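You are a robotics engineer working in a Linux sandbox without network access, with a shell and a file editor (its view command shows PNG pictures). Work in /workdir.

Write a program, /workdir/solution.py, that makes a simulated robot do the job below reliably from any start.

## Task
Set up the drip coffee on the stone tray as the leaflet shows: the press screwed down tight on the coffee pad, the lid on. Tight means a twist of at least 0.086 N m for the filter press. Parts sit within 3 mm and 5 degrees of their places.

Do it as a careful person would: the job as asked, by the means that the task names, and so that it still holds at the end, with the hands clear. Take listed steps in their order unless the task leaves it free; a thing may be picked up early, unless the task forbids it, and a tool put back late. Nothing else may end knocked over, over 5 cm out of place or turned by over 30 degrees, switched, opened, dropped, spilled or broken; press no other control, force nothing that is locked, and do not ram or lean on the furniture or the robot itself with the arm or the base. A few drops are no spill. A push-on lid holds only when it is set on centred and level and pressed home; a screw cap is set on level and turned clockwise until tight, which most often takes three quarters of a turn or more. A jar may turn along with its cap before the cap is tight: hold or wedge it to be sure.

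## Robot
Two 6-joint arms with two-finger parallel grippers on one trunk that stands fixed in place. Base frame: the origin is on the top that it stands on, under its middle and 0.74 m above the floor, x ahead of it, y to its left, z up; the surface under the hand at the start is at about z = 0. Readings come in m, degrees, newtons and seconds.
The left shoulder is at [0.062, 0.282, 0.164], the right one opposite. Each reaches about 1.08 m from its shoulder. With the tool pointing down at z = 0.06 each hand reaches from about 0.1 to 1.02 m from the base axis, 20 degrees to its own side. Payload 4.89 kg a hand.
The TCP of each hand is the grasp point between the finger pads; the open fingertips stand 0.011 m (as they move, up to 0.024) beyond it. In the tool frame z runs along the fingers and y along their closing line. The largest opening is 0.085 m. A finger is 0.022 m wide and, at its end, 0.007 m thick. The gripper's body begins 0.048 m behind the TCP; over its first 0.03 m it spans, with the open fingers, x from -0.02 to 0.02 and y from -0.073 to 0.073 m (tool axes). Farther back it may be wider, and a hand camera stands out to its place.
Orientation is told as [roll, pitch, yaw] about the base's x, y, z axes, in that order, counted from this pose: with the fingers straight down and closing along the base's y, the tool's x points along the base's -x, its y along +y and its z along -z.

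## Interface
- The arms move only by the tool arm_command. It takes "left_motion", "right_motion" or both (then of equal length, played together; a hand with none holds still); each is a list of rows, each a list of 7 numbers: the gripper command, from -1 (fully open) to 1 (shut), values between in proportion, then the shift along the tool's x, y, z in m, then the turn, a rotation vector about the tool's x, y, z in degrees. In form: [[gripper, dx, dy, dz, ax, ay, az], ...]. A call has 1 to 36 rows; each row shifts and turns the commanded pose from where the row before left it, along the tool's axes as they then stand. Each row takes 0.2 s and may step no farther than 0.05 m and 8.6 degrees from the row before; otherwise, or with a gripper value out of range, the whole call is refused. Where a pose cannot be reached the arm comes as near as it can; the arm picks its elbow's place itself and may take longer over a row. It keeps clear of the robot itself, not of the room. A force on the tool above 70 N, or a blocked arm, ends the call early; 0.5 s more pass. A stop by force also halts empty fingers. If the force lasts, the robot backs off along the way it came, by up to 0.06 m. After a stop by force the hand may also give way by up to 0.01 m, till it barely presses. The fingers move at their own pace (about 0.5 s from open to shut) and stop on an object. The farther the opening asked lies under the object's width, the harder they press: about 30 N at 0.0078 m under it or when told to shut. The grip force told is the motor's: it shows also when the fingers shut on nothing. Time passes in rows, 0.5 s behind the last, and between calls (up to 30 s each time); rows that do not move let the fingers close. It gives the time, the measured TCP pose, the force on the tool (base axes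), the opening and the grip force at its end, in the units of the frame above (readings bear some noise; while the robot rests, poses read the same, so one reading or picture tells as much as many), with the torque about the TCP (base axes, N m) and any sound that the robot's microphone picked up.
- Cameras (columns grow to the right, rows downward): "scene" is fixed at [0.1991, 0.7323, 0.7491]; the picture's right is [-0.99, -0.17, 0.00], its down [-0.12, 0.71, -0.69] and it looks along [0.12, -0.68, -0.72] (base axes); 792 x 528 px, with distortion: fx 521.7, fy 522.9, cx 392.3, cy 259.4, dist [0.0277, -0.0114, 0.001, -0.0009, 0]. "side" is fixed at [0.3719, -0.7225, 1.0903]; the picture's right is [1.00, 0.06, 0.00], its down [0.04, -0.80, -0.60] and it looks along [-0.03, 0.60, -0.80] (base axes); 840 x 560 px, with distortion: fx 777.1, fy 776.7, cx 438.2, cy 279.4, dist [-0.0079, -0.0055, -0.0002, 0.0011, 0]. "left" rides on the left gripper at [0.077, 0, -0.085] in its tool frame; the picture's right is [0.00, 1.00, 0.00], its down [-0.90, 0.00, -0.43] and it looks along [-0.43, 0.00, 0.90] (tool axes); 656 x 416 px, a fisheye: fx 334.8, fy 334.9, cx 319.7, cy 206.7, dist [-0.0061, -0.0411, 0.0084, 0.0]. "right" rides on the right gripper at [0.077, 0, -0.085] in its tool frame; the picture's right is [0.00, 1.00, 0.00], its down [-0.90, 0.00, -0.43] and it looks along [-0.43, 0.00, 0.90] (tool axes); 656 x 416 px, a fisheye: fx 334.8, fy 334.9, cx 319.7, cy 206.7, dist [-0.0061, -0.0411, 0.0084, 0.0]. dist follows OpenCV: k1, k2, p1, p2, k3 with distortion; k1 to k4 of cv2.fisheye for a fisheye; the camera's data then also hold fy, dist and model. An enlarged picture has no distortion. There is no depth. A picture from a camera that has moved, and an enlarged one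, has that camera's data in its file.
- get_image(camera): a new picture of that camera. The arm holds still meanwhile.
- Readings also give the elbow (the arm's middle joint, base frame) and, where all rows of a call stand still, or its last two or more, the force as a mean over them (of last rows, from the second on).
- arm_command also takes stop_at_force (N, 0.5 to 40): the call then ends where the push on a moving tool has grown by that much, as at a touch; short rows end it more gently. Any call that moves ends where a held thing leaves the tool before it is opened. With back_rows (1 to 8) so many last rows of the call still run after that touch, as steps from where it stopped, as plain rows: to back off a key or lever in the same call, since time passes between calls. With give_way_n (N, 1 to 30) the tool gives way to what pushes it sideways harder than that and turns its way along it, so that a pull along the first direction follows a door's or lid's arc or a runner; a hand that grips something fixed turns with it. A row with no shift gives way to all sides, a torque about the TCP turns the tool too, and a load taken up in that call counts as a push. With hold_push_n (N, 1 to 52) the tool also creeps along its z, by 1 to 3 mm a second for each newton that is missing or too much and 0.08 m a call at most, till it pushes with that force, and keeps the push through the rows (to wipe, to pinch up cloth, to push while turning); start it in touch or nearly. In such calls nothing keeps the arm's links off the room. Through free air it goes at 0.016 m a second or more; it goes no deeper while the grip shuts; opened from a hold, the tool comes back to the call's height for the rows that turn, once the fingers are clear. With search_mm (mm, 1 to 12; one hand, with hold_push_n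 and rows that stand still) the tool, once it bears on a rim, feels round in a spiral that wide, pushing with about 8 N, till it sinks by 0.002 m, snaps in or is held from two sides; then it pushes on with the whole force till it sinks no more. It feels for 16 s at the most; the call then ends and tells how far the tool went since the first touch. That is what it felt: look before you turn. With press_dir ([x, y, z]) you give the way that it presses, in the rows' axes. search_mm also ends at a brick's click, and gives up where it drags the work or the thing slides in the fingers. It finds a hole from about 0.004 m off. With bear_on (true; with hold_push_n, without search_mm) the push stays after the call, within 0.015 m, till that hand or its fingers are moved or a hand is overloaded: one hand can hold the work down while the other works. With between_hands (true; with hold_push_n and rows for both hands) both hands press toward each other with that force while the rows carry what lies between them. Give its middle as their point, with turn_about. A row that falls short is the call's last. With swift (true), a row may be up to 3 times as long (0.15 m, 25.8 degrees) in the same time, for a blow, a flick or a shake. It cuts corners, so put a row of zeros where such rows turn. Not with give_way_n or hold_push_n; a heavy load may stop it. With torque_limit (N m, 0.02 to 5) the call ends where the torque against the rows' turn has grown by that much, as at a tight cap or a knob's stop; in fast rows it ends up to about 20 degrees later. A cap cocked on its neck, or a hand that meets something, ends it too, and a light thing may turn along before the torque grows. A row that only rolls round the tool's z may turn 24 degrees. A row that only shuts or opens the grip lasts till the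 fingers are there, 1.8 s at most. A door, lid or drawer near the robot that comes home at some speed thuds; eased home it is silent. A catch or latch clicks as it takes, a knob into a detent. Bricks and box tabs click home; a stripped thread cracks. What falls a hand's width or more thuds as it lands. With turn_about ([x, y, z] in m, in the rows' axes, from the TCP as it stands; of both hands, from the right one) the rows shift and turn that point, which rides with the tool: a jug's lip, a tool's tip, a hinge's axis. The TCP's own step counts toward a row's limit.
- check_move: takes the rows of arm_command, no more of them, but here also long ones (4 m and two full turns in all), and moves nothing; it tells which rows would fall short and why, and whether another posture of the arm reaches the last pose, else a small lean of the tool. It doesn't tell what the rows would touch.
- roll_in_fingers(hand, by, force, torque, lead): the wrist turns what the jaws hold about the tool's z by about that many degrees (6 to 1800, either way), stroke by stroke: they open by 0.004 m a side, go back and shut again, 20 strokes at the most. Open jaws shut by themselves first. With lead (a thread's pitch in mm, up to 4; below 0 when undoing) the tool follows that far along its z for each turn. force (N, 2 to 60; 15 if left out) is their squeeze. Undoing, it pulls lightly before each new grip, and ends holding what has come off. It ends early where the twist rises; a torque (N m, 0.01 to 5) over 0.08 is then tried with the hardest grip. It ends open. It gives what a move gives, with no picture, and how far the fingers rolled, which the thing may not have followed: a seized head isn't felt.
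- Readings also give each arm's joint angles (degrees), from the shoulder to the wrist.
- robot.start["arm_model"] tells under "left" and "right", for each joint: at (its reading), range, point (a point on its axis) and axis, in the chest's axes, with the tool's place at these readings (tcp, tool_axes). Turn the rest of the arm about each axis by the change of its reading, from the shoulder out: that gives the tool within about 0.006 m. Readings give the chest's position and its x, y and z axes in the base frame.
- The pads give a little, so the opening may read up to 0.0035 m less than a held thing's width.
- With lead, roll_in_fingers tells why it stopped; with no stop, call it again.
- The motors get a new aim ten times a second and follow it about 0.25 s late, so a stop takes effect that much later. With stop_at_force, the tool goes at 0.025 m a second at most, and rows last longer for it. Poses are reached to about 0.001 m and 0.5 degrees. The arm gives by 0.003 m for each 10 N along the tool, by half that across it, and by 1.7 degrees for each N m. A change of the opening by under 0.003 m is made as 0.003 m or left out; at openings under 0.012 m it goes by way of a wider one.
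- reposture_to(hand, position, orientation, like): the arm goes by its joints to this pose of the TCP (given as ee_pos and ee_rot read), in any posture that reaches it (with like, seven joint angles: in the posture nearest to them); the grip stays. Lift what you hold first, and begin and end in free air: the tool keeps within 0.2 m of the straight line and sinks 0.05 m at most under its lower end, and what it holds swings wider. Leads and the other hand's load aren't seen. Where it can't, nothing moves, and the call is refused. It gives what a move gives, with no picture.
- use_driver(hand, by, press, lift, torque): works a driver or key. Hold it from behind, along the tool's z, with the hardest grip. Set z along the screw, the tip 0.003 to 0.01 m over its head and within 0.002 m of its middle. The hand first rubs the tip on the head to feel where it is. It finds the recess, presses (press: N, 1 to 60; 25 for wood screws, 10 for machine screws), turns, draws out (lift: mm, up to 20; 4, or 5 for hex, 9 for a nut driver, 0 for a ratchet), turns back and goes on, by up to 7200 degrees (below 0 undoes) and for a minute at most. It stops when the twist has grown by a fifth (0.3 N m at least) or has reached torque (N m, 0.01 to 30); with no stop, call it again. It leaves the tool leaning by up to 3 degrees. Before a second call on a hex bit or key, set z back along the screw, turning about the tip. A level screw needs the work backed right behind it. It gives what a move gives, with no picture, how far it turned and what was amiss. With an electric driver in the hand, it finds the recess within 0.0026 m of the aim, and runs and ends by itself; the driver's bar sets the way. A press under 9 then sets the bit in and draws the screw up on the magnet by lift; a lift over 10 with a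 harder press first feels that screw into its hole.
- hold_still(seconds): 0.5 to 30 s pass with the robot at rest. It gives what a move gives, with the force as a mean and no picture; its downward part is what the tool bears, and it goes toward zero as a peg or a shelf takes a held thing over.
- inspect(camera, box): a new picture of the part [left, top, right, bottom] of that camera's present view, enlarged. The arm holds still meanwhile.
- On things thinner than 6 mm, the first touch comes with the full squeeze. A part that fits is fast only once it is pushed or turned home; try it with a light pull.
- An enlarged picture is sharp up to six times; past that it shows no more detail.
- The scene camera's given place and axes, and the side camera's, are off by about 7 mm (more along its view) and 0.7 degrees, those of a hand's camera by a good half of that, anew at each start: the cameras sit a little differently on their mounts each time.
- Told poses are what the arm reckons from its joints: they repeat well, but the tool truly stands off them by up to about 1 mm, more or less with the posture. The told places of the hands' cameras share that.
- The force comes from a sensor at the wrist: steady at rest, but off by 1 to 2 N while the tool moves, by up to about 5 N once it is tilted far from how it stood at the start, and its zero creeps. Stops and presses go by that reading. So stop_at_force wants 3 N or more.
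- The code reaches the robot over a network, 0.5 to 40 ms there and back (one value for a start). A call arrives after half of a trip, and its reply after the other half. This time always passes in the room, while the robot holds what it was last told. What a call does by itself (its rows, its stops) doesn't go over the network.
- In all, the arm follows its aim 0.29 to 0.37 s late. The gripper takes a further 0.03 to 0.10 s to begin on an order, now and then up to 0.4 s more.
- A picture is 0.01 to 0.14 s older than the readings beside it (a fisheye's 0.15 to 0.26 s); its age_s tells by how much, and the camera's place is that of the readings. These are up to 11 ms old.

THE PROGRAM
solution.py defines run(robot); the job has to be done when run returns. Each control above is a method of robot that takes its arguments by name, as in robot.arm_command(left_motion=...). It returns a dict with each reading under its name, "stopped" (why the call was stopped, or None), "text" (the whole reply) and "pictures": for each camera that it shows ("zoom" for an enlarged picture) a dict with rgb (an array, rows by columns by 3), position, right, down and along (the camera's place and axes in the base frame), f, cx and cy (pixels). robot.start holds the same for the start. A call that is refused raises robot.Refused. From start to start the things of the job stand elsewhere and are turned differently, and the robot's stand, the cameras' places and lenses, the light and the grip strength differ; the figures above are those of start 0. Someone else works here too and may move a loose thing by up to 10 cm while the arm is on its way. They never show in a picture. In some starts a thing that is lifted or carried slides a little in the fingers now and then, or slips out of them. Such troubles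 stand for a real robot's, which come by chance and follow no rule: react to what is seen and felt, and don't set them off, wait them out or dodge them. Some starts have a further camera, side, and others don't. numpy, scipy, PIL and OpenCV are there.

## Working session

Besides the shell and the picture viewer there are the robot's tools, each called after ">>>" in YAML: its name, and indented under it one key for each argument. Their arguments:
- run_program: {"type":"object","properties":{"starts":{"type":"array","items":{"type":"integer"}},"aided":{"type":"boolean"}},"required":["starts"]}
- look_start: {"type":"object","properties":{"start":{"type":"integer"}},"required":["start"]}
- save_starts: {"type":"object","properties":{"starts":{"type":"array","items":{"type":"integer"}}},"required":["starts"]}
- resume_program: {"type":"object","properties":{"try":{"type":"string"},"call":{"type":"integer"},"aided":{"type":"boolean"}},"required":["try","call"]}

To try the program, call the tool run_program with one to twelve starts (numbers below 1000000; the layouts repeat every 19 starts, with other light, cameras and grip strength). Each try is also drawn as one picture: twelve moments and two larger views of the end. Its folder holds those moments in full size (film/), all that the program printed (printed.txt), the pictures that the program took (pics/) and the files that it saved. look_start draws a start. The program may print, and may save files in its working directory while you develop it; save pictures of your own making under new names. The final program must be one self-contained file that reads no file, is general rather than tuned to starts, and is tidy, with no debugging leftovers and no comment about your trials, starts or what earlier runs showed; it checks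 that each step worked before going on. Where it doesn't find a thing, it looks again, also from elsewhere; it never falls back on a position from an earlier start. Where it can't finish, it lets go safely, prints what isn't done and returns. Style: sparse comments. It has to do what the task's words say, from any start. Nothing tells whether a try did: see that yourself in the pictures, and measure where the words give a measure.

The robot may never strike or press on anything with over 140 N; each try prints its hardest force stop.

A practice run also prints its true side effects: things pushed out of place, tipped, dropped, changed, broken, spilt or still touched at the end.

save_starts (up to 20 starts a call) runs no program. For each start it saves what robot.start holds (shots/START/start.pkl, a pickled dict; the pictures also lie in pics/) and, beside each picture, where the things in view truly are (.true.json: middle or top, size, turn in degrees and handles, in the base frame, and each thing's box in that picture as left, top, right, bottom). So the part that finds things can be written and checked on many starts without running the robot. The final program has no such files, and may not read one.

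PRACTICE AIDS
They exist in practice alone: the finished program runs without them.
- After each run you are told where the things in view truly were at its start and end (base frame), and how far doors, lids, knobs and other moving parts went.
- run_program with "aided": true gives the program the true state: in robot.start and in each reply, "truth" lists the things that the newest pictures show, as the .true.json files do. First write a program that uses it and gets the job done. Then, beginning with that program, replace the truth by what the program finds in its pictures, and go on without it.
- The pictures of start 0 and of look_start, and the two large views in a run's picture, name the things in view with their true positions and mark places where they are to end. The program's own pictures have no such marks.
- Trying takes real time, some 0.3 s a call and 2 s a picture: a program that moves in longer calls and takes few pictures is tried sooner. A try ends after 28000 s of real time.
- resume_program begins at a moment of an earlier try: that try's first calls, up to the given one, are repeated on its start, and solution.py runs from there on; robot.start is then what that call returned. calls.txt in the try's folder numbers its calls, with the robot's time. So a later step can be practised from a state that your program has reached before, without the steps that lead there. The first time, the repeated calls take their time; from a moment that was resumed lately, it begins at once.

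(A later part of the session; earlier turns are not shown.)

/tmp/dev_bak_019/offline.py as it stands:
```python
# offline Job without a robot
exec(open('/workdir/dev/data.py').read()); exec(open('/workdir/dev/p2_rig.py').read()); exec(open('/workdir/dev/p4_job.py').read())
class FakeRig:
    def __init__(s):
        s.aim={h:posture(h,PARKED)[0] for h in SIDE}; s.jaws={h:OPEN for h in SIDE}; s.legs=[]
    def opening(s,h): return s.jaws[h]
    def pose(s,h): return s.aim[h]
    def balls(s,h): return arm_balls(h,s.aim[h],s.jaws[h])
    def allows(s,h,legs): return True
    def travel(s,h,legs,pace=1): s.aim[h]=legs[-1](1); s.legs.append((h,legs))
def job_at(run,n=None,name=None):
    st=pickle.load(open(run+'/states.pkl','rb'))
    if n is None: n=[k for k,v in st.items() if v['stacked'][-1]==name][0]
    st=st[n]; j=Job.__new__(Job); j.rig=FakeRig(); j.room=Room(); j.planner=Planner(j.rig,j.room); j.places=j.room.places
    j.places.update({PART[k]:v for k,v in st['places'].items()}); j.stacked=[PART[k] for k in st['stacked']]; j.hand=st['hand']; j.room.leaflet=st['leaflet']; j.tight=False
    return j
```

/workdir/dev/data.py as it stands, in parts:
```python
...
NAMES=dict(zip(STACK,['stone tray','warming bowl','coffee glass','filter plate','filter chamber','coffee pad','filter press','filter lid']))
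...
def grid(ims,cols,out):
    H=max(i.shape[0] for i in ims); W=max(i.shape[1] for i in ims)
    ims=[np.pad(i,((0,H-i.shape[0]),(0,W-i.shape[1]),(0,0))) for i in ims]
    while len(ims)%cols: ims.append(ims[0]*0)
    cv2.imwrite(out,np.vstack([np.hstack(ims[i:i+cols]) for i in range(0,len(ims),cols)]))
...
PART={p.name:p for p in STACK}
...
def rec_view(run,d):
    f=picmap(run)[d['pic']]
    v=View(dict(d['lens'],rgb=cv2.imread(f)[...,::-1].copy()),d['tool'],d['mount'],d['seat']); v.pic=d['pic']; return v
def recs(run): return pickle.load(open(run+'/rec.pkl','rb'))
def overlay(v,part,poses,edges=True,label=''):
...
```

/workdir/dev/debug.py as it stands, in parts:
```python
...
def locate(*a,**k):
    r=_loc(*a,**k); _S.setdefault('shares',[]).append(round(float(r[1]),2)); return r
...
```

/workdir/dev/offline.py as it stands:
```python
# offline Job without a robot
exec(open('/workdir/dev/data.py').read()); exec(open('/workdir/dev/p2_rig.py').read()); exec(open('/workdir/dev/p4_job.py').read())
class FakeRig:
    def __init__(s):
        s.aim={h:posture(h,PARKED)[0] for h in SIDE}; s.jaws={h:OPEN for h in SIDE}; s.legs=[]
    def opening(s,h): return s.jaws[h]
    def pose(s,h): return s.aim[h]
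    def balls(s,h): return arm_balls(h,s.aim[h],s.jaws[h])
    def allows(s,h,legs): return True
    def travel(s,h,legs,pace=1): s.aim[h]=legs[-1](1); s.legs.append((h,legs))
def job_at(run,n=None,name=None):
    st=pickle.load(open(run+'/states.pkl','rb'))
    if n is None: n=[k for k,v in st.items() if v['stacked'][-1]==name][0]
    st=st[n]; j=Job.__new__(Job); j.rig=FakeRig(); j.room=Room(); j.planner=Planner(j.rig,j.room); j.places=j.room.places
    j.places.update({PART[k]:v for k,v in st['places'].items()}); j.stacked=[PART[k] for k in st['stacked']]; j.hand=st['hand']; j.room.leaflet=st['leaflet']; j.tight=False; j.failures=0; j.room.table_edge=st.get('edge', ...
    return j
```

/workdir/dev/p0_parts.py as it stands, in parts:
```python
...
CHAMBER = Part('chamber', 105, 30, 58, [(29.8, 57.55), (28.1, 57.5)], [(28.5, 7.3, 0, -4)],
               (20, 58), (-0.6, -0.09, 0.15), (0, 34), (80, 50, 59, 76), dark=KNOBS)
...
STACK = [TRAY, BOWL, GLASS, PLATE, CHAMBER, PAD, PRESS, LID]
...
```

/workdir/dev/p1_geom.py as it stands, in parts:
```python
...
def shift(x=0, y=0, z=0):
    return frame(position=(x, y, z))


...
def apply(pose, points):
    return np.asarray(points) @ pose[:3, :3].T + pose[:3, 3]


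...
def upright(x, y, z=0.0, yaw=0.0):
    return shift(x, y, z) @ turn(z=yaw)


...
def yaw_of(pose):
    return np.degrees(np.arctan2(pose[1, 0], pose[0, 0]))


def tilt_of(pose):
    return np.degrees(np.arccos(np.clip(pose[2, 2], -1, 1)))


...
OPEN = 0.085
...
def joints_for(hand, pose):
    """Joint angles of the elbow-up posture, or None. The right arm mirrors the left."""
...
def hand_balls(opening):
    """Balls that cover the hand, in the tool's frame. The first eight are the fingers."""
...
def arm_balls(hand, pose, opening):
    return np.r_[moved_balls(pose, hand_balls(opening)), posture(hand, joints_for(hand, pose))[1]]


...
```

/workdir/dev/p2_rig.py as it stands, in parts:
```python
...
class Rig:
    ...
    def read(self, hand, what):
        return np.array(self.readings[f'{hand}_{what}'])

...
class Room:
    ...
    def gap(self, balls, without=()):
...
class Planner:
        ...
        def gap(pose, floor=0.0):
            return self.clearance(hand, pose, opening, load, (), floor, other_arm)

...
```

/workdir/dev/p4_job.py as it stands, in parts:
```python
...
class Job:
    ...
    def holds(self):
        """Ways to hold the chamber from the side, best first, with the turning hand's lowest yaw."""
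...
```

>>> run_program:
  starts: [332,333,334,335,336,337,338,339,340,341,342,343]
  aided: true

```text
start 332: the program ran to its end; ended at 626 s after 427 calls; force stops 0; side effects: none; picture: runs/038_start332/film.png
truly, at the start (base frame, m): stone tray middle [0.27, 0.117, 0.01], turned 163.0 degrees; warming bowl middle [0.305, 0.306, 0.025], turned 168.0 degrees; coffee glass middle [0.242, -0.176, 0.043], turned 53.0 degrees; filter plate middle [0.261, 0.436, 0.009], turned -167.0 degrees; filter chamber middle [0.095, -0.046, 0.029], turned 83.0 degrees; coffee pad middle [0.154, 0.272, 0.007], turned -71.0 degrees; filter lid middle [0.226, -0.033, 0.019], turned 89.0 degrees; filter press middle [0.087, -0.181, 0.023], turned -163.0 degrees; leaflet middle [0.536, 0.178, 0.133], turned -88.0 degrees
truly, at the end (base frame, m): stone tray middle [0.27, 0.117, 0.01], turned 163.0 degrees; warming bowl middle [0.269, 0.116, 0.039], turned 148.0 degrees; coffee glass middle [0.269, 0.117, 0.068], turned 73.0 degrees; filter plate middle [0.269, 0.117, 0.112], turned 174.0 degrees; filter chamber middle [0.27, 0.118, 0.134], turned 163.0 degrees; coffee pad middle [0.27, 0.118, 0.122], turned -90.0 degrees; filter lid middle [0.27, 0.118, 0.175], turned 111.0 degrees; filter press middle [0.27, 0.118, 0.152], turned -119.0 degrees
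the drip coffee is set up

start 333: the program ran to its end; ended at 570 s after 399 calls; force stops 0; side effects: none; picture: runs/038_start333/film.png
truly, at the start (base frame, m): stone tray middle [0.253, 0.189, 0.01], turned -166.0 degrees; warming bowl middle [0.366, 0.357, 0.025], turned -178.0 degrees; coffee glass middle [0.429, 0.184, 0.043], turned 52.0 degrees; filter plate middle [0.357, 0.496, 0.009], turned -65.0 degrees; filter chamber middle [0.309, -0.096, 0.029], turned -33.0 degrees; coffee pad middle [0.186, 0.364, 0.007], turned -59.0 degrees; filter lid middle [0.221, 0.009, 0.019], turned 91.0 degrees; filter press middle [0.454, 0.072, 0.023], turned -179.0 degrees; leaflet middle [0.641, 0.235, 0.133], turned -91.0 degrees
truly, at the end (base frame, m): stone tray middle [0.253, 0.189, 0.01], turned -166.0 degrees; warming bowl middle [0.254, 0.189, 0.039], turned 156.0 degrees; coffee glass middle [0.254, 0.189, 0.068], turned 46.0 degrees; filter plate middle [0.253, 0.189, 0.112], turned -130.0 degrees; filter chamber middle [0.254, 0.189, 0.134], turned 14.0 degrees; coffee pad middle [0.253, 0.189, 0.122], turned -69.0 degrees; filter lid middle [0.254, 0.189, 0.175], turned 125.0 degrees; filter press middle [0.254, 0.189, 0.152], turned -170.0 degrees
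TEXT 292 the right forearm leant on something, up to 5 N
the drip coffee is set up

start 334: the program ran to its end; ended at 668 s after 455 calls; force stops 0; side effects: none; picture: runs/038_start334/film.png
truly, at the start (base frame, m): stone tray middle [0.352, 0.162, 0.01], turned 89.0 degrees; warming bowl middle [0.347, 0.373, 0.025], turned 138.0 degrees; coffee glass middle [0.334, -0.151, 0.043], turned -169.0 degrees; filter plate middle [0.348, 0.529, 0.009], turned -169.0 degrees; filter chamber middle [0.281, -0.011, 0.029], turned -79.0 degrees; coffee pad middle [0.181, 0.153, 0.007], turned -126.0 degrees; filter lid middle [0.164, -0.153, 0.019], turned 58.0 degrees; filter press middle [0.115, 0.065, 0.023], turned 137.0 degrees; leaflet middle [0.612, 0.198, 0.133], turned -83.0 degrees
truly, at the end (base frame, m): stone tray middle [0.352, 0.162, 0.01], turned 89.0 degrees; warming bowl middle [0.352, 0.162, 0.039], turned 106.0 degrees; coffee glass middle [0.353, 0.162, 0.068], turned -140.0 degrees; filter plate middle [0.351, 0.163, 0.112], turned 103.0 degrees; filter chamber middle [0.351, 0.162, 0.134], turned -91.0 degrees; coffee pad middle [0.351, 0.162, 0.122], turned -118.0 degrees; filter lid middle [0.351, 0.162, 0.175], turned 108.0 degrees; filter press middle [0.351, 0.162, 0.152], turned 168.0 degrees
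the plate is not between the fingers
the drip coffee is set up

start 335: the program ran to its end; ended at 616 s after 421 calls; force stops 0; side effects: none; picture: runs/038_start335/film.png
truly, at the start (base frame, m): stone tray middle [0.364, 0.164, 0.01], turned -88.0 degrees; warming bowl middle [0.537, 0.36, 0.025], turned 167.0 degrees; coffee glass middle [0.36, -0.056, 0.043], turned -122.0 degrees; filter plate middle [0.159, 0.247, 0.009], turned -112.0 degrees; filter chamber middle [0.418, -0.27, 0.029], turned -4.0 degrees; coffee pad middle [0.378, 0.425, 0.007], turned 44.0 degrees; filter lid middle [0.19, 0.102, 0.019], turned 122.0 degrees; filter press middle [0.154, -0.171, 0.023], turned 128.0 degrees; leaflet middle [0.589, -0.009, 0.133], turned -86.0 degrees
truly, at the end (base frame, m): stone tray middle [0.364, 0.164, 0.01], turned -88.0 degrees; warming bowl middle [0.365, 0.164, 0.039], turned 140.0 degrees; coffee glass middle [0.364, 0.164, 0.068], turned -90.0 degrees; filter plate middle [0.364, 0.165, 0.112], turned -141.0 degrees; filter chamber middle [0.363, 0.165, 0.134], turned 92.0 degrees; coffee pad middle [0.364, 0.166, 0.122], turned -8.0 degrees; filter lid middle [0.364, 0.165, 0.175], turned 154.0 degrees; filter press middle [0.363, 0.165, 0.152], turned 170.0 degrees
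the drip coffee is set up

start 336: the program ran to its end; ended at 588 s after 410 calls; force stops 0; side effects: none; picture: runs/038_start336/film.png
truly, at the start (base frame, m): stone tray middle [0.359, 0.167, 0.01], turned 3.0 degrees; warming bowl middle [0.468, 0.486, 0.025], turned -62.0 degrees; coffee glass middle [0.488, 0.018, 0.043], turned 122.0 degrees; filter plate middle [0.29, 0.351, 0.009], turned -21.0 degrees; filter chamber middle [0.411, -0.156, 0.029], turned 85.0 degrees; coffee pad middle [0.113, 0.242, 0.007], turned 52.0 degrees; filter lid middle [0.38, -0.035, 0.019], turned 137.0 degrees; filter press middle [0.195, 0.155, 0.023], turned -34.0 degrees; leaflet middle [0.652, 0.107, 0.133], turned -90.0 degrees
truly, at the end (base frame, m): stone tray middle [0.359, 0.167, 0.01], turned 3.0 degrees; warming bowl middle [0.359, 0.166, 0.039], turned -119.0 degrees; coffee glass middle [0.359, 0.167, 0.068], turned 124.0 degrees; filter plate middle [0.359, 0.168, 0.112], turned -56.0 degrees; filter chamber middle [0.36, 0.168, 0.134], turned 3.0 degrees; coffee pad middle [0.359, 0.168, 0.122], turned 33.0 degrees; filter lid middle [0.36, 0.167, 0.175], turned 159.0 degrees; filter press middle [0.36, 0.168, 0.152], turned -41.0 degrees
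the drip coffee is set up

start 337: the program ran to its end; ended at 689 s after 472 calls; force stops 0; side effects: none; picture: runs/038_start337/film.png
truly, at the start (base frame, m): stone tray middle [0.381, 0.138, 0.01], turned -124.0 degrees; warming bowl middle [0.394, 0.359, 0.025], turned -59.0 degrees; coffee glass middle [0.331, -0.099, 0.043], turned -150.0 degrees; filter plate middle [0.193, 0.004, 0.009], turned -87.0 degrees; filter chamber middle [0.295, -0.255, 0.029], turned -61.0 degrees; coffee pad middle [0.198, 0.359, 0.007], turned -39.0 degrees; filter lid middle [0.057, -0.097, 0.019], turned -163.0 degrees; filter press middle [0.428, -0.087, 0.023], turned 151.0 degrees; leaflet middle [0.609, 0.124, 0.133], turned -90.0 degrees
truly, at the end (base frame, m): stone tray middle [0.381, 0.138, 0.01], turned -124.0 degrees; warming bowl middle [0.381, 0.137, 0.039], turned -83.0 degrees; coffee glass middle [0.381, 0.137, 0.068], turned -113.0 degrees; filter plate middle [0.383, 0.137, 0.112], turned -47.0 degrees; filter chamber middle [0.382, 0.137, 0.134], turned 55.0 degrees; coffee pad middle [0.383, 0.138, 0.122], turned -63.0 degrees; filter lid middle [0.383, 0.138, 0.175], turned -154.0 degrees; filter press middle [0.382, 0.137, 0.152], turned 169.0 degrees
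the part slipped out of the right hand
the drip coffee is set up

start 338: the program ran to its end; ended at 693 s after 467 calls; force stops 0; side effects: none; picture: runs/038_start338/film.png
truly, at the start (base frame, m): stone tray middle [0.365, 0.006, 0.01], turned -173.0 degrees; warming bowl middle [0.356, 0.24, 0.025], turned -82.0 degrees; coffee glass middle [0.324, -0.198, 0.043], turned 42.0 degrees; filter plate middle [0.138, 0.248, 0.009], turned -25.0 degrees; filter chamber middle [0.163, -0.134, 0.029], turned 99.0 degrees; coffee pad middle [0.267, 0.133, 0.007], turned -1.0 degrees; filter lid middle [0.485, -0.242, 0.019], turned -96.0 degrees; filter press middle [0.139, 0.008, 0.023], turned 164.0 degrees; leaflet middle [0.634, 0.04, 0.133], turned -87.0 degrees
truly, at the end (base frame, m): stone tray middle [0.365, 0.006, 0.01], turned -173.0 degrees; warming bowl middle [0.366, 0.006, 0.039], turned -94.0 degrees; coffee glass middle [0.365, 0.006, 0.068], turned 56.0 degrees; filter plate middle [0.366, 0.007, 0.112], turned -56.0 degrees; filter chamber middle [0.365, 0.007, 0.134], turned -172.0 degrees; coffee pad middle [0.365, 0.008, 0.122], turned -21.0 degrees; filter lid middle [0.366, 0.008, 0.175], turned -85.0 degrees; filter press middle [0.365, 0.007, 0.152], turned 145.0 degrees
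the drip coffee is set up

start 339: the program ran to its end; ended at 812 s after 541 calls; force stops 0; side effects: none; picture: runs/038_start339/film.png
truly, at the start (base frame, m): stone tray middle [0.355, -0.123, 0.01], turned -11.0 degrees; warming bowl middle [0.138, 0.233, 0.025], turned 10.0 degrees; coffee glass middle [0.114, -0.119, 0.043], turned -60.0 degrees; filter plate middle [0.164, 0.038, 0.009], turned 104.0 degrees; filter chamber middle [0.208, -0.325, 0.029], turned 73.0 degrees; coffee pad middle [0.422, -0.268, 0.007], turned 116.0 degrees; filter lid middle [0.419, -0.398, 0.019], turned 176.0 degrees; filter press middle [0.298, -0.382, 0.023], turned 66.0 degrees; leaflet middle [0.619, -0.17, 0.133], turned -92.0 degrees
truly, at the end (base frame, m): stone tray middle [0.355, -0.123, 0.01], turned -11.0 degrees; warming bowl middle [0.355, -0.123, 0.039], turned -34.0 degrees; coffee glass middle [0.356, -0.123, 0.068], turned -91.0 degrees; filter plate middle [0.354, -0.123, 0.112], turned 70.0 degrees; filter chamber middle [0.354, -0.123, 0.134], turned 169.0 degrees; coffee pad middle [0.355, -0.123, 0.122], turned 123.0 degrees; filter lid middle [0.354, -0.123, 0.175], turned -141.0 degrees; filter press middle [0.354, -0.123, 0.152], turned 86.0 degrees
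the part slipped out of the left hand
the chamber is not seen in the left hand
the lid is not between the fingers
the drip coffee is set up

start 340: the program ran to its end; ended at 1111 s after 689 calls; force stops 0; side effects: none; picture: runs/038_start340/film.png
truly, at the start (base frame, m): stone tray middle [0.328, 0.123, 0.01], turned -89.0 degrees; warming bowl middle [0.332, 0.363, 0.025], turned 87.0 degrees; coffee glass middle [0.153, 0.183, 0.043], turned -157.0 degrees; filter plate middle [0.246, 0.542, 0.009], turned 46.0 degrees; filter chamber middle [0.356, -0.132, 0.029], turned 146.0 degrees; coffee pad middle [0.173, 0.345, 0.007], turned -156.0 degrees; filter lid middle [0.246, -0.11, 0.019], turned -90.0 degrees; filter press middle [0.472, 0.153, 0.023], turned -28.0 degrees; leaflet middle [0.637, 0.185, 0.133], turned -94.0 degrees
truly, at the end (base frame, m): stone tray middle [0.328, 0.123, 0.01], turned -89.0 degrees; warming bowl middle [0.328, 0.124, 0.039], turned -5.0 degrees; coffee glass middle [0.332, 0.125, 0.068], turned -150.0 degrees; filter plate middle [0.333, 0.125, 0.112], turned -47.0 degrees; filter chamber middle [0.334, 0.125, 0.134], turned 80.0 degrees; coffee pad middle [0.334, 0.125, 0.122], turned -174.0 degrees; filter lid middle [0.246, -0.11, 0.019], turned -90.0 degrees; filter press middle [0.333, 0.125, 0.152], turned -55.0 degrees
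the bowl is not between the fingers
the press did not go down on the pad
the press did not go down on the pad
the press did not go down on the pad
the press did not go down on the pad
the press did not go down on the pad
the press did not go down on the pad
the press did not go down on the pad
the press did not go down on the pad
screwing down the press failed too often; not done: placing the lid, screwing down the press

start 341: the program ran to its end; ended at 640 s after 435 calls; force stops 0; side effects: none; picture: runs/038_start341/film.png
truly, at the start (base frame, m): stone tray middle [0.341, 0.186, 0.01], turned -90.0 degrees; warming bowl middle [0.176, 0.251, 0.025], turned 146.0 degrees; coffee glass middle [0.401, -0.097, 0.043], turned -17.0 degrees; filter plate middle [0.372, 0.502, 0.009], turned 72.0 degrees; filter chamber middle [0.15, 0.084, 0.029], turned -32.0 degrees; coffee pad middle [0.462, 0.21, 0.007], turned 162.0 degrees; filter lid middle [0.29, -0.128, 0.019], turned -115.0 degrees; filter press middle [0.3, -0.028, 0.023], turned 35.0 degrees; leaflet middle [0.639, 0.224, 0.133], turned -93.0 degrees
truly, at the end (base frame, m): stone tray middle [0.341, 0.186, 0.01], turned -90.0 degrees; warming bowl middle [0.34, 0.186, 0.039], turned 155.0 degrees; coffee glass middle [0.341, 0.186, 0.068], turned 12.0 degrees; filter plate middle [0.34, 0.186, 0.112], turned -23.0 degrees; filter chamber middle [0.34, 0.186, 0.134], turned 89.0 degrees; coffee pad middle [0.341, 0.185, 0.122], turned 149.0 degrees; filter lid middle [0.341, 0.186, 0.175], turned -85.0 degrees; filter press middle [0.34, 0.186, 0.152], turned 65.0 degrees
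the plate is not between the fingers
the drip coffee is set up

start 342: the program ran to its end; ended at 603 s after 425 calls; force stops 0; side effects: none; picture: runs/038_start342/film.png
truly, at the start (base frame, m): stone tray middle [0.213, 0.08, 0.01], turned 52.0 degrees; warming bowl middle [0.424, 0.288, 0.025], turned 91.0 degrees; coffee glass middle [0.403, 0.163, 0.043], turned 165.0 degrees; filter plate middle [0.258, 0.375, 0.009], turned -59.0 degrees; filter chamber middle [0.391, -0.226, 0.029], turned 102.0 degrees; coffee pad middle [0.216, 0.248, 0.007], turned 104.0 degrees; filter lid middle [0.445, -0.023, 0.019], turned 79.0 degrees; filter press middle [0.294, -0.122, 0.023], turned -50.0 degrees; leaflet middle [0.634, 0.166, 0.133], turned -94.0 degrees
truly, at the end (base frame, m): stone tray middle [0.213, 0.08, 0.01], turned 52.0 degrees; warming bowl middle [0.213, 0.08, 0.039], turned 43.0 degrees; coffee glass middle [0.213, 0.08, 0.068], turned 136.0 degrees; filter plate middle [0.213, 0.08, 0.112], turned -67.0 degrees; filter chamber middle [0.213, 0.08, 0.134], turned -128.0 degrees; coffee pad middle [0.213, 0.08, 0.122], turned 91.0 degrees; filter lid middle [0.213, 0.08, 0.175], turned 112.0 degrees; filter press middle [0.213, 0.08, 0.152], turned -31.0 degrees
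the drip coffee is set up

start 343: the program ran to its end; ended at 617 s after 430 calls; force stops 0; side effects: none; picture: runs/038_start343/film.png
truly, at the start (base frame, m): stone tray middle [0.285, 0.03, 0.01], turned -90.0 degrees; warming bowl middle [0.332, 0.284, 0.025], turned 47.0 degrees; coffee glass middle [0.328, -0.161, 0.043], turned -36.0 degrees; filter plate middle [0.056, 0.171, 0.009], turned 104.0 degrees; filter chamber middle [0.232, -0.304, 0.029], turned -9.0 degrees; coffee pad middle [0.172, 0.186, 0.007], turned 52.0 degrees; filter lid middle [0.14, 0.029, 0.019], turned -135.0 degrees; filter press middle [0.405, 0.013, 0.023], turned 90.0 degrees; leaflet middle [0.589, 0.066, 0.133], turned -88.0 degrees
truly, at the end (base frame, m): stone tray middle [0.285, 0.03, 0.01], turned -90.0 degrees; warming bowl middle [0.285, 0.03, 0.039], turned 13.0 degrees; coffee glass middle [0.285, 0.031, 0.068], turned -24.0 degrees; filter plate middle [0.284, 0.03, 0.112], turned 113.0 degrees; filter chamber middle [0.285, 0.03, 0.134], turned 90.0 degrees; coffee pad middle [0.286, 0.03, 0.122], turned 46.0 degrees; filter lid middle [0.285, 0.03, 0.175], turned -145.0 degrees; filter press middle [0.285, 0.03, 0.152], turned 106.0 degrees
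the drip coffee is set up
```

```bash
cd /workdir; grep -A62 -m1 '==== screw_press' runs/038_start340/log.txt | grep -v 'grip\|bring no' | cut -c1-170; echo; grep 'look_inside\|look_down . chamber' runs/038_start340/log.txt | tail -12 | cut -c1-150
```

```text
[323  471.5] ==== screw_press 
[326  473.1] look look_down r chamber (326.1 124.5 105.0 y-88.8 t1.3) [0.66] true(327 123 105 y91 t0)
[326  473.1] look look_inside r press (327.0 123.8 132.7 y-19.8 t1.4) [0.98] true(327 123 132 y-29 t0)
[326  473.1] holds 32 left z=[-0.1181 -0.993  -0.    ] x=[-0. -0.  1.] low -105 
[338  500.2] look look_down r press (327.5 123.3 132.4 y-28.5 t0.5) [0.97] true(327 122 133 y-29 t0)
[381  573.3]    STOP row 11 (right hand): the torque grew by the amount asked [(15, 0.189, [1.7, 0.2, 0.7], 0.0072)]
[383  575.4]    rest [(-0.07, [-1.6, -5.4, -4.2]), (0.17, [0.2, -0.2, 0.3])]
[385  577.5]    rest [(-0.17, [-1.2, -4.9, -4.4]), (0.23, [0.7, -0.5, 0.6])]
[387  581.1] turn_press  
[391  590.4] screw_press  cpu3.2
[391  590.4] ==== straighten 
[398  604.1] look look_down r chamber (329.2 124.2 95.8 y-87.9 t2.3) [0.62] true(327 123 105 y92 t0)
[398  604.1] look look_inside r press (327.1 123.7 129.3 y-30.0 t1.1) [0.96] true(327 123 129 y-30 t0)
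[398  604.1] straighten TROUBLE the press did not go down on the pad
[401  608.9] recover  
[401  608.9] ==== screw_press 
[405  610.9] look look_down r chamber (329.2 124.1 95.4 y-88.0 t2.1) [0.63] true(327 123 105 y92 t0)
[405  610.9] look look_inside r press (327.2 123.6 129.4 y-21.5 t1.6) [0.96] true(327 123 129 y-30 t0)
[405  610.9] holds 34 right z=[-0.0334  0.9607 -0.2756] x=[ 0.0096 -0.2755 -0.9613] low -180 
[415  630.0] look look_down l press (327.3 124.5 129.1 y-31.0 t0.5) [0.98] true(327 124 129 y-31 t0)
[424  641.9]    STOP row 2 (left hand): the torque grew by the amount asked [(13, 0.1871, [-0.1, 0.8, 1.0], 0.0072)]
[426  644.0]    rest [(0.37, [0.8, 0.1, 0.5]), (-0.1, [1.7, 1.0, -2.0])]
[428  647.6] turn_press  
[432  656.2] screw_press  cpu3.0
[432  656.2] ==== straighten 
[439  671.4] look look_down l chamber (328.4 125.5 94.7 y-88.3 t1.7) [0.56] true(327 124 105 y92 t0)
[439  671.4] look look_inside l press (327.8 124.4 129.3 y-33.4 t1.1) [0.98] true(327 124 129 y-33 t0)
[439  671.4] straighten TROUBLE the press did not go down on the pad
[442  676.5] recover  
[442  676.5] ==== screw_press 
[446  678.5] look look_down l chamber (328.7 124.6 94.6 y-88.0 t0.6) [0.55] true(327 124 105 y92 t0)
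[446  678.5] look look_inside l press (327.7 124.6 129.4 y-33.5 t0.3) [0.98] true(327 124 129 y-33 t0)
[446  678.5] holds 34 left z=[ 0.0345 -0.9994 -0.    ] x=[ 0. -0.  1.] low -105 
[453  695.7]    MOVED arm_command filter chamber [327, 124, 134] -> [329, 123, 135] t 0 y 93.0
[453  695.7]    MOVED arm_command coffee pad [327, 124, 122] -> [329, 123, 123] t 0 y -161.0
[453  695.7]    MOVED arm_command filter press [327, 124, 152] -> [329, 123, 153] t 0 y -32.0
[457  701.7] look look_down r press (329.0 123.5 129.7 y-32.0 t1.6) [0.96] true(329 123 130 y-32 t0)
[465  714.2]    STOP row 2 (right hand): the torque grew by the amount asked [(7, 0.1875, [0.1, 0.8, 0.1], 0.0072)]
[467  716.3]    rest [(-0.02, [-1.5, -5.2, -4.2]), (0.32, [-0.2, 0.3, 0.7])]
[469  719.9] turn_press  
[473  728.9] screw_press  cpu3.3
[473  728.9] ==== straighten 
[480  742.9] look look_down r chamber (332.0 128.7 95.6 y-163.1 t5.6) [0.61] true(329 123 105 y92 t0)
[480  742.9] look look_inside r press (329.1 124.2 129.1 y-35.2 t0.7) [0.96] true(329 123 129 y-35 t0)
[480  742.9] straighten TROUBLE the press did not go down on the pad
[483  747.7] recover  
[483  747.7] ==== screw_press 
[487  749.6] look look_down r chamber (331.9 128.9 95.7 y-161.8 t5.9) [0.64] true(329 123 105 y92 t0)
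[487  749.6] look look_inside r press (329.1 124.0 129.2 y-28.0 t1.7) [0.96] true(329 123 129 y-35 t0)
[487  749.6] holds 16 left z=[-0.7364 -0.6695 -0.0972] x=[-0.0511 -0.0882  0.9948] low -105 
[494  767.7]    MOVED arm_command filter plate [329, 123, 112] -> [328, 125, 112] t 0 y -43.0

[569  896.0] look look_down r chamber (332.9 129.9 95.8 y-99.0 t5.7) [0.62] true(331 124 105 y81 t0)
[569  896.0] look look_inside r press (331.3 124.6 129.3 y-50.7 t0.4) [0.94] true(331 124 129 y-51 t0)
[602  955.7] look look_down l chamber (332.6 127.7 94.8 y-99.0 t2.4) [0.55] true(332 125 105 y81 t0)
[602  955.7] look look_inside l press (332.4 125.9 129.3 y-52.9 t0.4) [0.96] true(332 125 129 y-53 t0)
[609  962.5] look look_down l chamber (332.4 127.4 94.9 y-99.1 t2.1) [0.55] true(332 125 105 y81 t0)
[609  962.5] look look_inside l press (332.4 126.0 129.4 y-53.0 t0.8) [0.96] true(332 125 129 y-53 t0)
[643 1028.4] look look_down l chamber (337.9 129.1 94.9 y-98.9 t5.4) [0.56] true(333 125 105 y80 t0)
[643 1028.4] look look_inside l press (333.8 126.1 129.4 y-54.8 t0.5) [0.96] true(333 125 129 y-54 t0)
[650 1035.4] look look_down l chamber (334.9 128.3 94.7 y-99.9 t2.8) [0.54] true(333 125 105 y80 t0)
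[650 1035.4] look look_inside l press (333.5 126.3 129.3 y-54.8 t0.8) [0.96] true(333 125 129 y-54 t0)
[684 1102.1] look look_down l chamber (333.9 124.9 94.6 y-100.3 t1.0) [0.55] true(334 125 105 y80 t0)
[684 1102.1] look look_inside l press (333.9 125.7 129.4 y-55.0 t0.2) [0.96] true(333 125 129 y-55 t0)
```

```bash
cd /workdir; grep -B6 -A4 'leant' runs/038_start333/log.txt | cut -c1-200; echo; grep -B4 -A22 'left the tool' runs/038_start339/log.txt | grep -v likely| cut -c1-170
```

```text
[284  394.7] fault press 0.21 target (253.6 189.3 132.1 y14.5 t0.0) 
[284  394.7] ==== screw_press 
[288  397.1] look look_down r chamber (253.6 190.2 104.9 y14.7 t0.3) [0.56] true(253 189 105 y15 t0)
[288  397.1] look look_inside r press (253.5 189.9 132.2 y14.5 t0.8) [0.96] true(253 189 132 y-166 t0)
[288  397.1] holds 12 right z=[-0.9547  0.2975 -0.    ] x=[-0.  0.  1.] low -180 
[292  406.1]    MOVED arm_command leaflet [641, 235, 133] -> [650, 238, 133] t 0 y -89.0
[292  406.1]    TEXT arm_command the right forearm leant on something, up to 5 N
[295  412.3] grip r 0.0500 -> 0.0583 F29.9 f[ 3.3 -5.5  4.1] 
[299  417.6] look look_down l press (252.9 189.6 131.8 y14.3 t0.7) [0.96] true(253 190 132 y-166 t0)
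[306  431.1] grip l 0.0000 -> 0.0068 F30.7 f[ 0.3 -0.3 -0.6] 
[312  438.2] grip l 0.0000 -> 0.0068 F31.0 f[ 0.4 -1.1 -0.7] 

[ 93  147.1] look approach l bowl (137.5 233.3 0.1 y-0.0 t0.5) [0.5] true(138 233 0 y10 t0)
[ 93  147.1] grasps bowl 63 left (181.5 208.3 57.9 y60.0 t9.0) 
[ 98  153.4] look take_hold l bowl (137.6 233.9 -0.1 y-0.0 t0.2) [0.5] true(138 233 0 y10 t0)
[100  155.5] grip l 0.0000 -> 0.0023 F26.9 f[-0.1  0.3  0.8] 
[101  157.5]    STOP row 5 (left hand): the held thing left the tool [(5, 0.0783, [0.6, 0.0, 0.6], 0.0)]
[101  157.5] pick_up TROUBLE the part slipped out of the left hand
[102  159.0] is_empty True 0.0 22.4 
[105  168.2] recover  
[105  168.2] ==== add bowl
[109  176.5] bring no way left (120.6 282.9 213.1 y-70.9 t16.0) 
[109  176.5] bring no way left (88.4 216.9 213.1 y19.1 t16.0) 
[114  187.2] bring no way left (90.8 256.5 213.1 y-25.9 t16.0) 
[118  190.8] bring no way left (160.2 280.5 213.1 y-115.9 t16.0) 
[126  210.4] examine bowl lead (137.5 233.8 0.0 y0.0 t0.0) -> (139.6 233.5 -0.7 y25.3 t0.0) true(140 233 0 y8 t0)
[126  210.4] search  
[126  210.4] grasps bowl 58 right (101.1 200.8 57.0 y-49.7 t9.0) 
[131  217.0] look approach r bowl (139.1 232.7 -0.1 y25.3 t0.3) [0.52] true(140 233 0 y8 t0)
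[131  217.0] grasps bowl 58 right (100.8 199.9 57.7 y-49.7 t9.0) 
[136  223.2] look take_hold r bowl (139.5 232.5 -0.1 y25.3 t0.2) [0.49] true(140 233 0 y8 t0)
[138  225.4]    MOVED arm_command warming bowl [140, 233, 25] -> [142, 234, 27] t 1 y 9.0
[138  225.4] grip r 0.0000 -> 0.0044 F29.1 f[ 0.2  0.1 -0.4] 
[142  230.7] look check_load r bowl (141.1 233.8 106.5 y25.3 t1.7) [0.39] true(141 234 105 y9 t1)
[148  241.8] look set_down r tray (354.1 -122.8 -0.2 y-12.0 t1.0) [0.97] true(355 -123 0 y-11 t0)
[151  245.4] look check_load r bowl (353.7 -123.7 31.7 y-12.0 t0.6) [0.41] true(355 -123 31 y-33 t1)
[153  250.2]    STOP row 13 (right hand): touch [(13, 0.0724, [-0.2, 0.1, 0.8], 0.0031)]
```

```bash
cd /workdir; cat > dev/t_ch.py <<'EOF'
exec(open('/workdir/dev/data.py').read())
run='runs/038_start340'
R=[r for r in recs(run) if r['kind']=='look_down' and r['part']=='chamber']
ims=[]
for r in R[2:4]:
    v=rec_view(run,r['view']); t=r['truth']['filter chamber']
    g=upright(*r['guess'][:2,3],0.105,yaw_of(r['guess']))
    for lift in(0.004,0.002,0.0012):
        p,s=locate(v,CHAMBER,g,0.012,lift,4); print(lift,p[:3,3]*1000,round(tilt_of(p),1),round(s,2),t['centre'])
    ims.append(overlay(v,CHAMBER,[r['pose'],p]))
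grid(ims,2,'v/ch.png')
EOF
python3 dev/t_ch.py; grep -m1 'spot.*leaflet' runs/038_start333/log.txt; sed -n 286,296p runs/038_start333/calls.txt; ls runs/038_start333/film; sed -n 60,194p dev/p1_geom.py
```

```text
0.004 [329.1416 124.2866  95.7864] 2.2 0.62 [0.327, 0.123, 0.134]
0.002 [326.3518 123.2442 105.045 ] 0.9 0.55 [0.327, 0.123, 0.134]
0.0012 [326.3528 123.2455 105.0448] 0.9 0.55 [0.327, 0.123, 0.134]
0.004 [326.9418 122.9626 104.8033] 0.8 0.55 [0.327, 0.123, 0.134]
0.002 [326.8734 122.8522 104.83  ] 0.9 0.55 [0.327, 0.123, 0.134]
0.0012 [326.8703 122.8357 104.8342] 0.9 0.55 [0.327, 0.123, 0.134]
[ 38   48.7] spot 8 views; leaflet (547.7 231.4 0.0 y-1.3 t0.0) edge 0.825
286 396.1 s arm_command
287 397.1 s hold_still
288 397.1 s inspect
289 399.0 s check_move
290 400.2 s arm_command
291 404.3 s arm_command
292 406.1 s arm_command
293 407.4 s arm_command
294 410.4 s arm_command
295 412.3 s arm_command
296 412.3 s check_move
00_0s.png
01_30s.png
02_57s.png
03_85s.png
04_108s.png
05_147s.png
06_184s.png
07_232s.png
08_294s.png
09_389s.png
10_484s.png
11_570s.png
    return stepped(a, step_between(a, b) * t)


def upright(x, y, z=0.0, yaw=0.0):
    return shift(x, y, z) @ turn(z=yaw)


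def raised(pose, height):
    return shift(z=max(0, height - pose[2, 3])) @ pose


def yaw_of(pose):
    return np.degrees(np.arctan2(pose[1, 0], pose[0, 0]))


def tilt_of(pose):
    return np.degrees(np.arccos(np.clip(pose[2, 2], -1, 1)))


def apart(a, b):
    return float(np.hypot(*(a[:2, 3] - b[:2, 3])))


def wrap(angle, period=360):
    return (angle + period / 2) % period - period / 2


# ---------------------------------------------------------------- the robot's build

SIDE = {'left': 1, 'right': -1}
OTHER = {'left': 'right', 'right': 'left'}
DOWN = frame(np.diag([-1.0, 1.0, -1.0]))
SHOULDER = np.array([0.06, 0.42, 0.164])
UPPER_ARM, FOREARM, ASIDE, WRIST, TOOL = 0.425, 0.392, 0.1335, 0.1, 0.242
JOINT_LOW = np.array([-120, -85, 12, -60, 10, -170.0])
JOINT_HIGH = np.array([150, 105, 160, 265, 165, 170.0])
PARKED = np.array([80, -11, 42, 31, 90, 0.0])
DRAWN_IN = np.array([[0, -15, 85, 70, 90, 0.0], [40, -25, 85, 60, 90, 0.0]])
OPEN = 0.085
CAMERA_AT = np.array([0.077, 0, -0.085])
CAMERA_SLANT = 25.5
BASES = np.array([[0.06, y, z, 0.078] for y in (0.42, -0.42) for z in (0.05, 0.164)])
MAST = np.array([[0, 0, 0.02, 0.048], *([x, 0, 0.097, 0.027] for x in np.arange(-0.115, 0.05, 0.02)),
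                 *([-0.244 * z, 0, 0.11 + z, 0.027] for z in np.arange(0, 0.9, 0.03)), [-0.19, 0, 1.02, 0.1]])


def fingertip(opening):
    """How far the fingertips stand beyond the TCP."""
    return float(np.interp(opening, [0, 0.02, 0.04, 0.055, 0.07, 0.085],
                           [0.024, 0.0243, 0.0225, 0.0201, 0.0163, 0.011]))


def joints_for(hand, pose):
    """Joint angles of the elbow-up posture, or None. The right arm mirrors the left."""
    mirror = np.array([1, SIDE[hand], 1.0])
    x, z = pose[:3, 0] * mirror, pose[:3, 2] * mirror
    wrist = pose[:3, 3] * mirror - TOOL * z - SHOULDER
    radius = np.hypot(wrist[0], wrist[1])
    if radius <= ASIDE:
        return None
    heading = np.arctan2(wrist[1], wrist[0]) + np.arcsin(ASIDE / radius)
    ahead = np.array([np.cos(heading), np.sin(heading), 0])
    inward = np.array([ahead[1], -ahead[0], 0])
    axis = np.cross(inward, z)
    axis /= np.linalg.norm(axis) + 1e-12
    end = wrist - WRIST * axis
    out, up = end @ ahead, end[2]
    bend = (out ** 2 + up ** 2 - UPPER_ARM ** 2 - FOREARM ** 2) / (2 * UPPER_ARM * FOREARM)
    if abs(bend) >= 1:
        return None
    elbow = np.arccos(bend)
    lean = np.arctan2(out, up) - np.arctan2(FOREARM * np.sin(elbow), UPPER_ARM + FOREARM * bend)
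    return np.degrees([-heading, lean, elbow, lean + elbow + np.arctan2(axis[2], axis @ ahead),
                       np.arccos(np.clip(z @ inward, -1, 1)),
                       np.arctan2(np.cross(axis, x) @ z, -axis @ x)])


def leeway(joints):
    """How far the nearest joint is from its limit."""
    return -90 if joints is None else np.minimum(joints - JOINT_LOW, JOINT_HIGH - joints).min()


def posture(hand, joints):
    """The tool's pose, and balls (x, y, z, radius) that cover the arm's links."""
    mirror = np.array([1, SIDE[hand], 1.0])
    base, lean, elbow, pitch, swing, roll = np.radians(joints)
    ahead = np.array([np.cos(base), -np.sin(base), 0])
    inward, up = np.array([ahead[1], -ahead[0], 0]), np.array([0, 0, 1.0])
    upper = UPPER_ARM * (np.sin(lean) * ahead + np.cos(lean) * up)
    fore = FOREARM * (np.sin(lean + elbow) * ahead + np.cos(lean + elbow) * up)
    axis = np.cos(pitch - lean - elbow) * ahead + np.sin(pitch - lean - elbow) * up
    z = np.cos(swing) * inward + np.sin(swing) * np.cross(axis, inward)
    x = -np.cos(roll) * axis + np.sin(roll) * np.cross(z, axis)
    end = SHOULDER + upper + fore
    wrist = end + ASIDE * inward + WRIST * axis
    balls = [[*(SHOULDER + 0.138 * inward + t * upper), 0.06 if 0 < t < 1 else 0.072] for t in np.linspace(0, 1, 7)]
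    balls += [[*(SHOULDER + upper + t * fore), 0.066 - 0.016 * t] for t in np.linspace(0, 1, 7)]
    balls += [[*(end + t * inward), 0.048] for t in (-0.02, 0.07)]
    balls += [[*(wrist + t * axis), 0.048] for t in (-0.12, -0.06, 0)]
    balls += [[*(wrist - 0.02 * z), 0.048]]
    x, z = x * mirror, z * mirror
    pose = frame(np.stack([x, np.cross(z, x), z], 1), wrist * mirror + TOOL * z)
    return pose, np.array(balls) * [*mirror, 1]


def hand_balls(opening):
    """Balls that cover the hand, in the tool's frame. The first eight are the fingers."""
    tip, half = fingertip(opening), opening / 2
    balls = [[x, s * (half + 0.007), tip - back, 0.009]
             for s in (1, -1) for x in (0.005, -0.005) for back in (0.007, 0.022)]
    for s in (1, -1):
        balls += [[0, s * (0.018 + 0.9 * half), tip - 0.047, 0.02], [0, s * 0.055, -0.072, 0.023]]
    balls += [[0, 0, -0.08, 0.033], [0, 0, -0.125, 0.042], [0, 0, -0.18, 0.042],
              [0.082, 0, -0.101, 0.023], [0.05, 0, -0.115, 0.012], [-0.043, 0, -0.103, 0.026]]
    return np.array(balls)


def looking_at(point, yaw, pitch, distance, slant=CAMERA_SLANT):
    """A tool pose whose camera sees the point from that distance, slant degrees off the tool's axis."""
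    sight = turn(y=-slant)[:3, 2]
    return shift(*point) @ turn(z=yaw) @ DOWN @ turn(y=pitch) @ shift(*-(CAMERA_AT + distance * sight))


def moved_balls(pose, balls):
    return np.c_[apply(pose, balls[:, :3]), balls[:, 3]]


def arm_balls(hand, pose, opening):
    return np.r_[moved_balls(pose, hand_balls(opening)), posture(hand, joints_for(hand, pose))[1]]


def ball_gap(a, b):
    return float((np.linalg.norm(a[:, None, :3] - b[:, :3], axis=2) - a[:, 3:] - b[:, 3]).min())
```

View /workdir/v/ch.png

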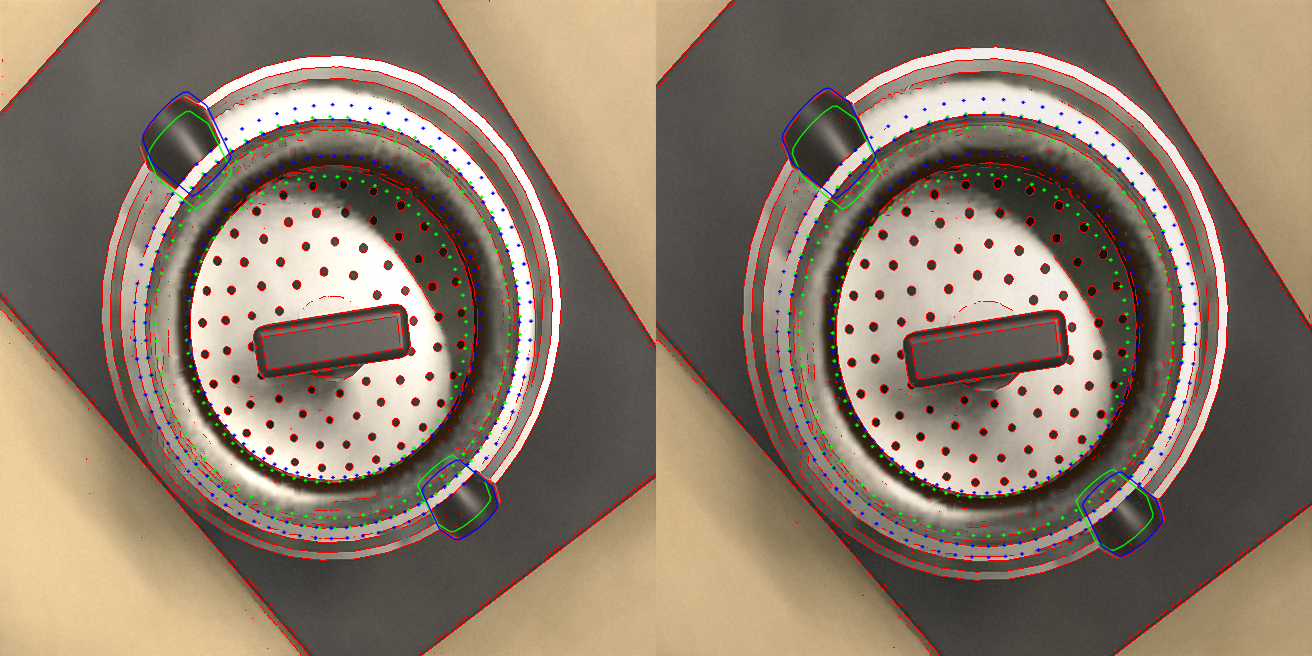

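```bash
cd /workdir; cat > dev/t_err.py <<'EOF'
exec(open('/workdir/dev/data.py').read())
from collections import defaultdict
E=defaultdict(list)
for run in sorted(g for p in('025','026','031','034','035','038','039','04') for g in glob.glob('runs/'+p+'*')):
    if not os.path.exists(run+'/rec.pkl'): continue
    for i,r in enumerate(recs(run)):
        if 'guess' not in r: continue
        part=PART[r['part']]; t=r['truth'].get(NAMES[part])
        if not t or (t.get('tilt') or 0)>20: continue
        near=np.linalg.norm(apply(r['guess'],[0,0,part.height/2])-t['centre'])<0.012
        if r['pose'] is None:
            if near: print('none',run[5:],i,r['kind'],part.name)
            continue
        e=(apply(r['pose'],[0,0,part.height/2])-t['centre'])*1000
        E[r['kind'],part.name].append(e)
        if (np.hypot(*e[:2])>2.8 or abs(e[2])>3.2) and 'start340' not in run: print('off',run[5:],i,r['kind'],part.name,e.round(1))
print(sum(map(len,E.values())))
EOF
python3 dev/t_err.py; cat > dev/t_leaf.py <<'EOF'
exec(open('/workdir/dev/offline.py').read())
run='/workdir/runs/038_start333'
j=job_at(run,284); print(j.room.leaflet)
chamber=j.places[CHAMBER]; j.holders=[]
hs=j.holds()
for h,hold,low in hs[:6]:
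    out=[]
    for back in(0.06,0):
        p=hold@shift(z=-back); b=arm_balls(h,p,OPEN); g=[j.room.gap(x[None],STACK) for x in b]; k=int(np.argmin(g)); out.append((k-len(hand_balls(OPEN)),round(g[k],3),b[k].round(3),joints_for(h,p).round()))
    print(h,hold[:3,2].round(2),*out[0])
EOF
python3 dev/t_leaf.py; python3 -c "
from PIL import Image
a=Image.open('runs/038_start333/film/10_484s.png'); print(a.size)"
```

```text
off 025_start219 33 look_down pad [-1.1 -0.1 -3.8]
off 025_start220 35 look_down pad [ 0.1 -0.4 -4.3]
2925
[[ 0.9997  0.0225  0.      0.5477]
 [-0.0225  0.9997  0.      0.2314]
 [ 0.      0.      1.      0.    ]
 [ 0.      0.      0.      1.    ]]
right [-0.95  0.3  -0.  ] 14 0.013 [ 0.638 -0.028  0.245  0.048] [36. 54. 61. 25. 37.  0.]
right [-0.95  0.16 -0.28] 19 0.07 [0.566 0.137 0.236 0.048] [  39.   49.   60.   42.   44. -163.]
right [-0.92  0.29 -0.28] 19 0.077 [0.555 0.095 0.236 0.048] [  37.   43.   70.   49.   39. -159.]
right [-0.98 -0.11 -0.14] 14 0.031 [0.649 0.1   0.287 0.048] [43. 68. 26. 15. 54.  6.]
right [-0.96  0.02 -0.28] 19 0.067 [0.57  0.181 0.236 0.048] [  41.   55.   48.   34.   50. -166.]
right [-0.99  0.16 -0.  ] 14 0.002 [0.653 0.018 0.245 0.048] [38. 60. 50. 20. 43.  0.]
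(640, 400)
```

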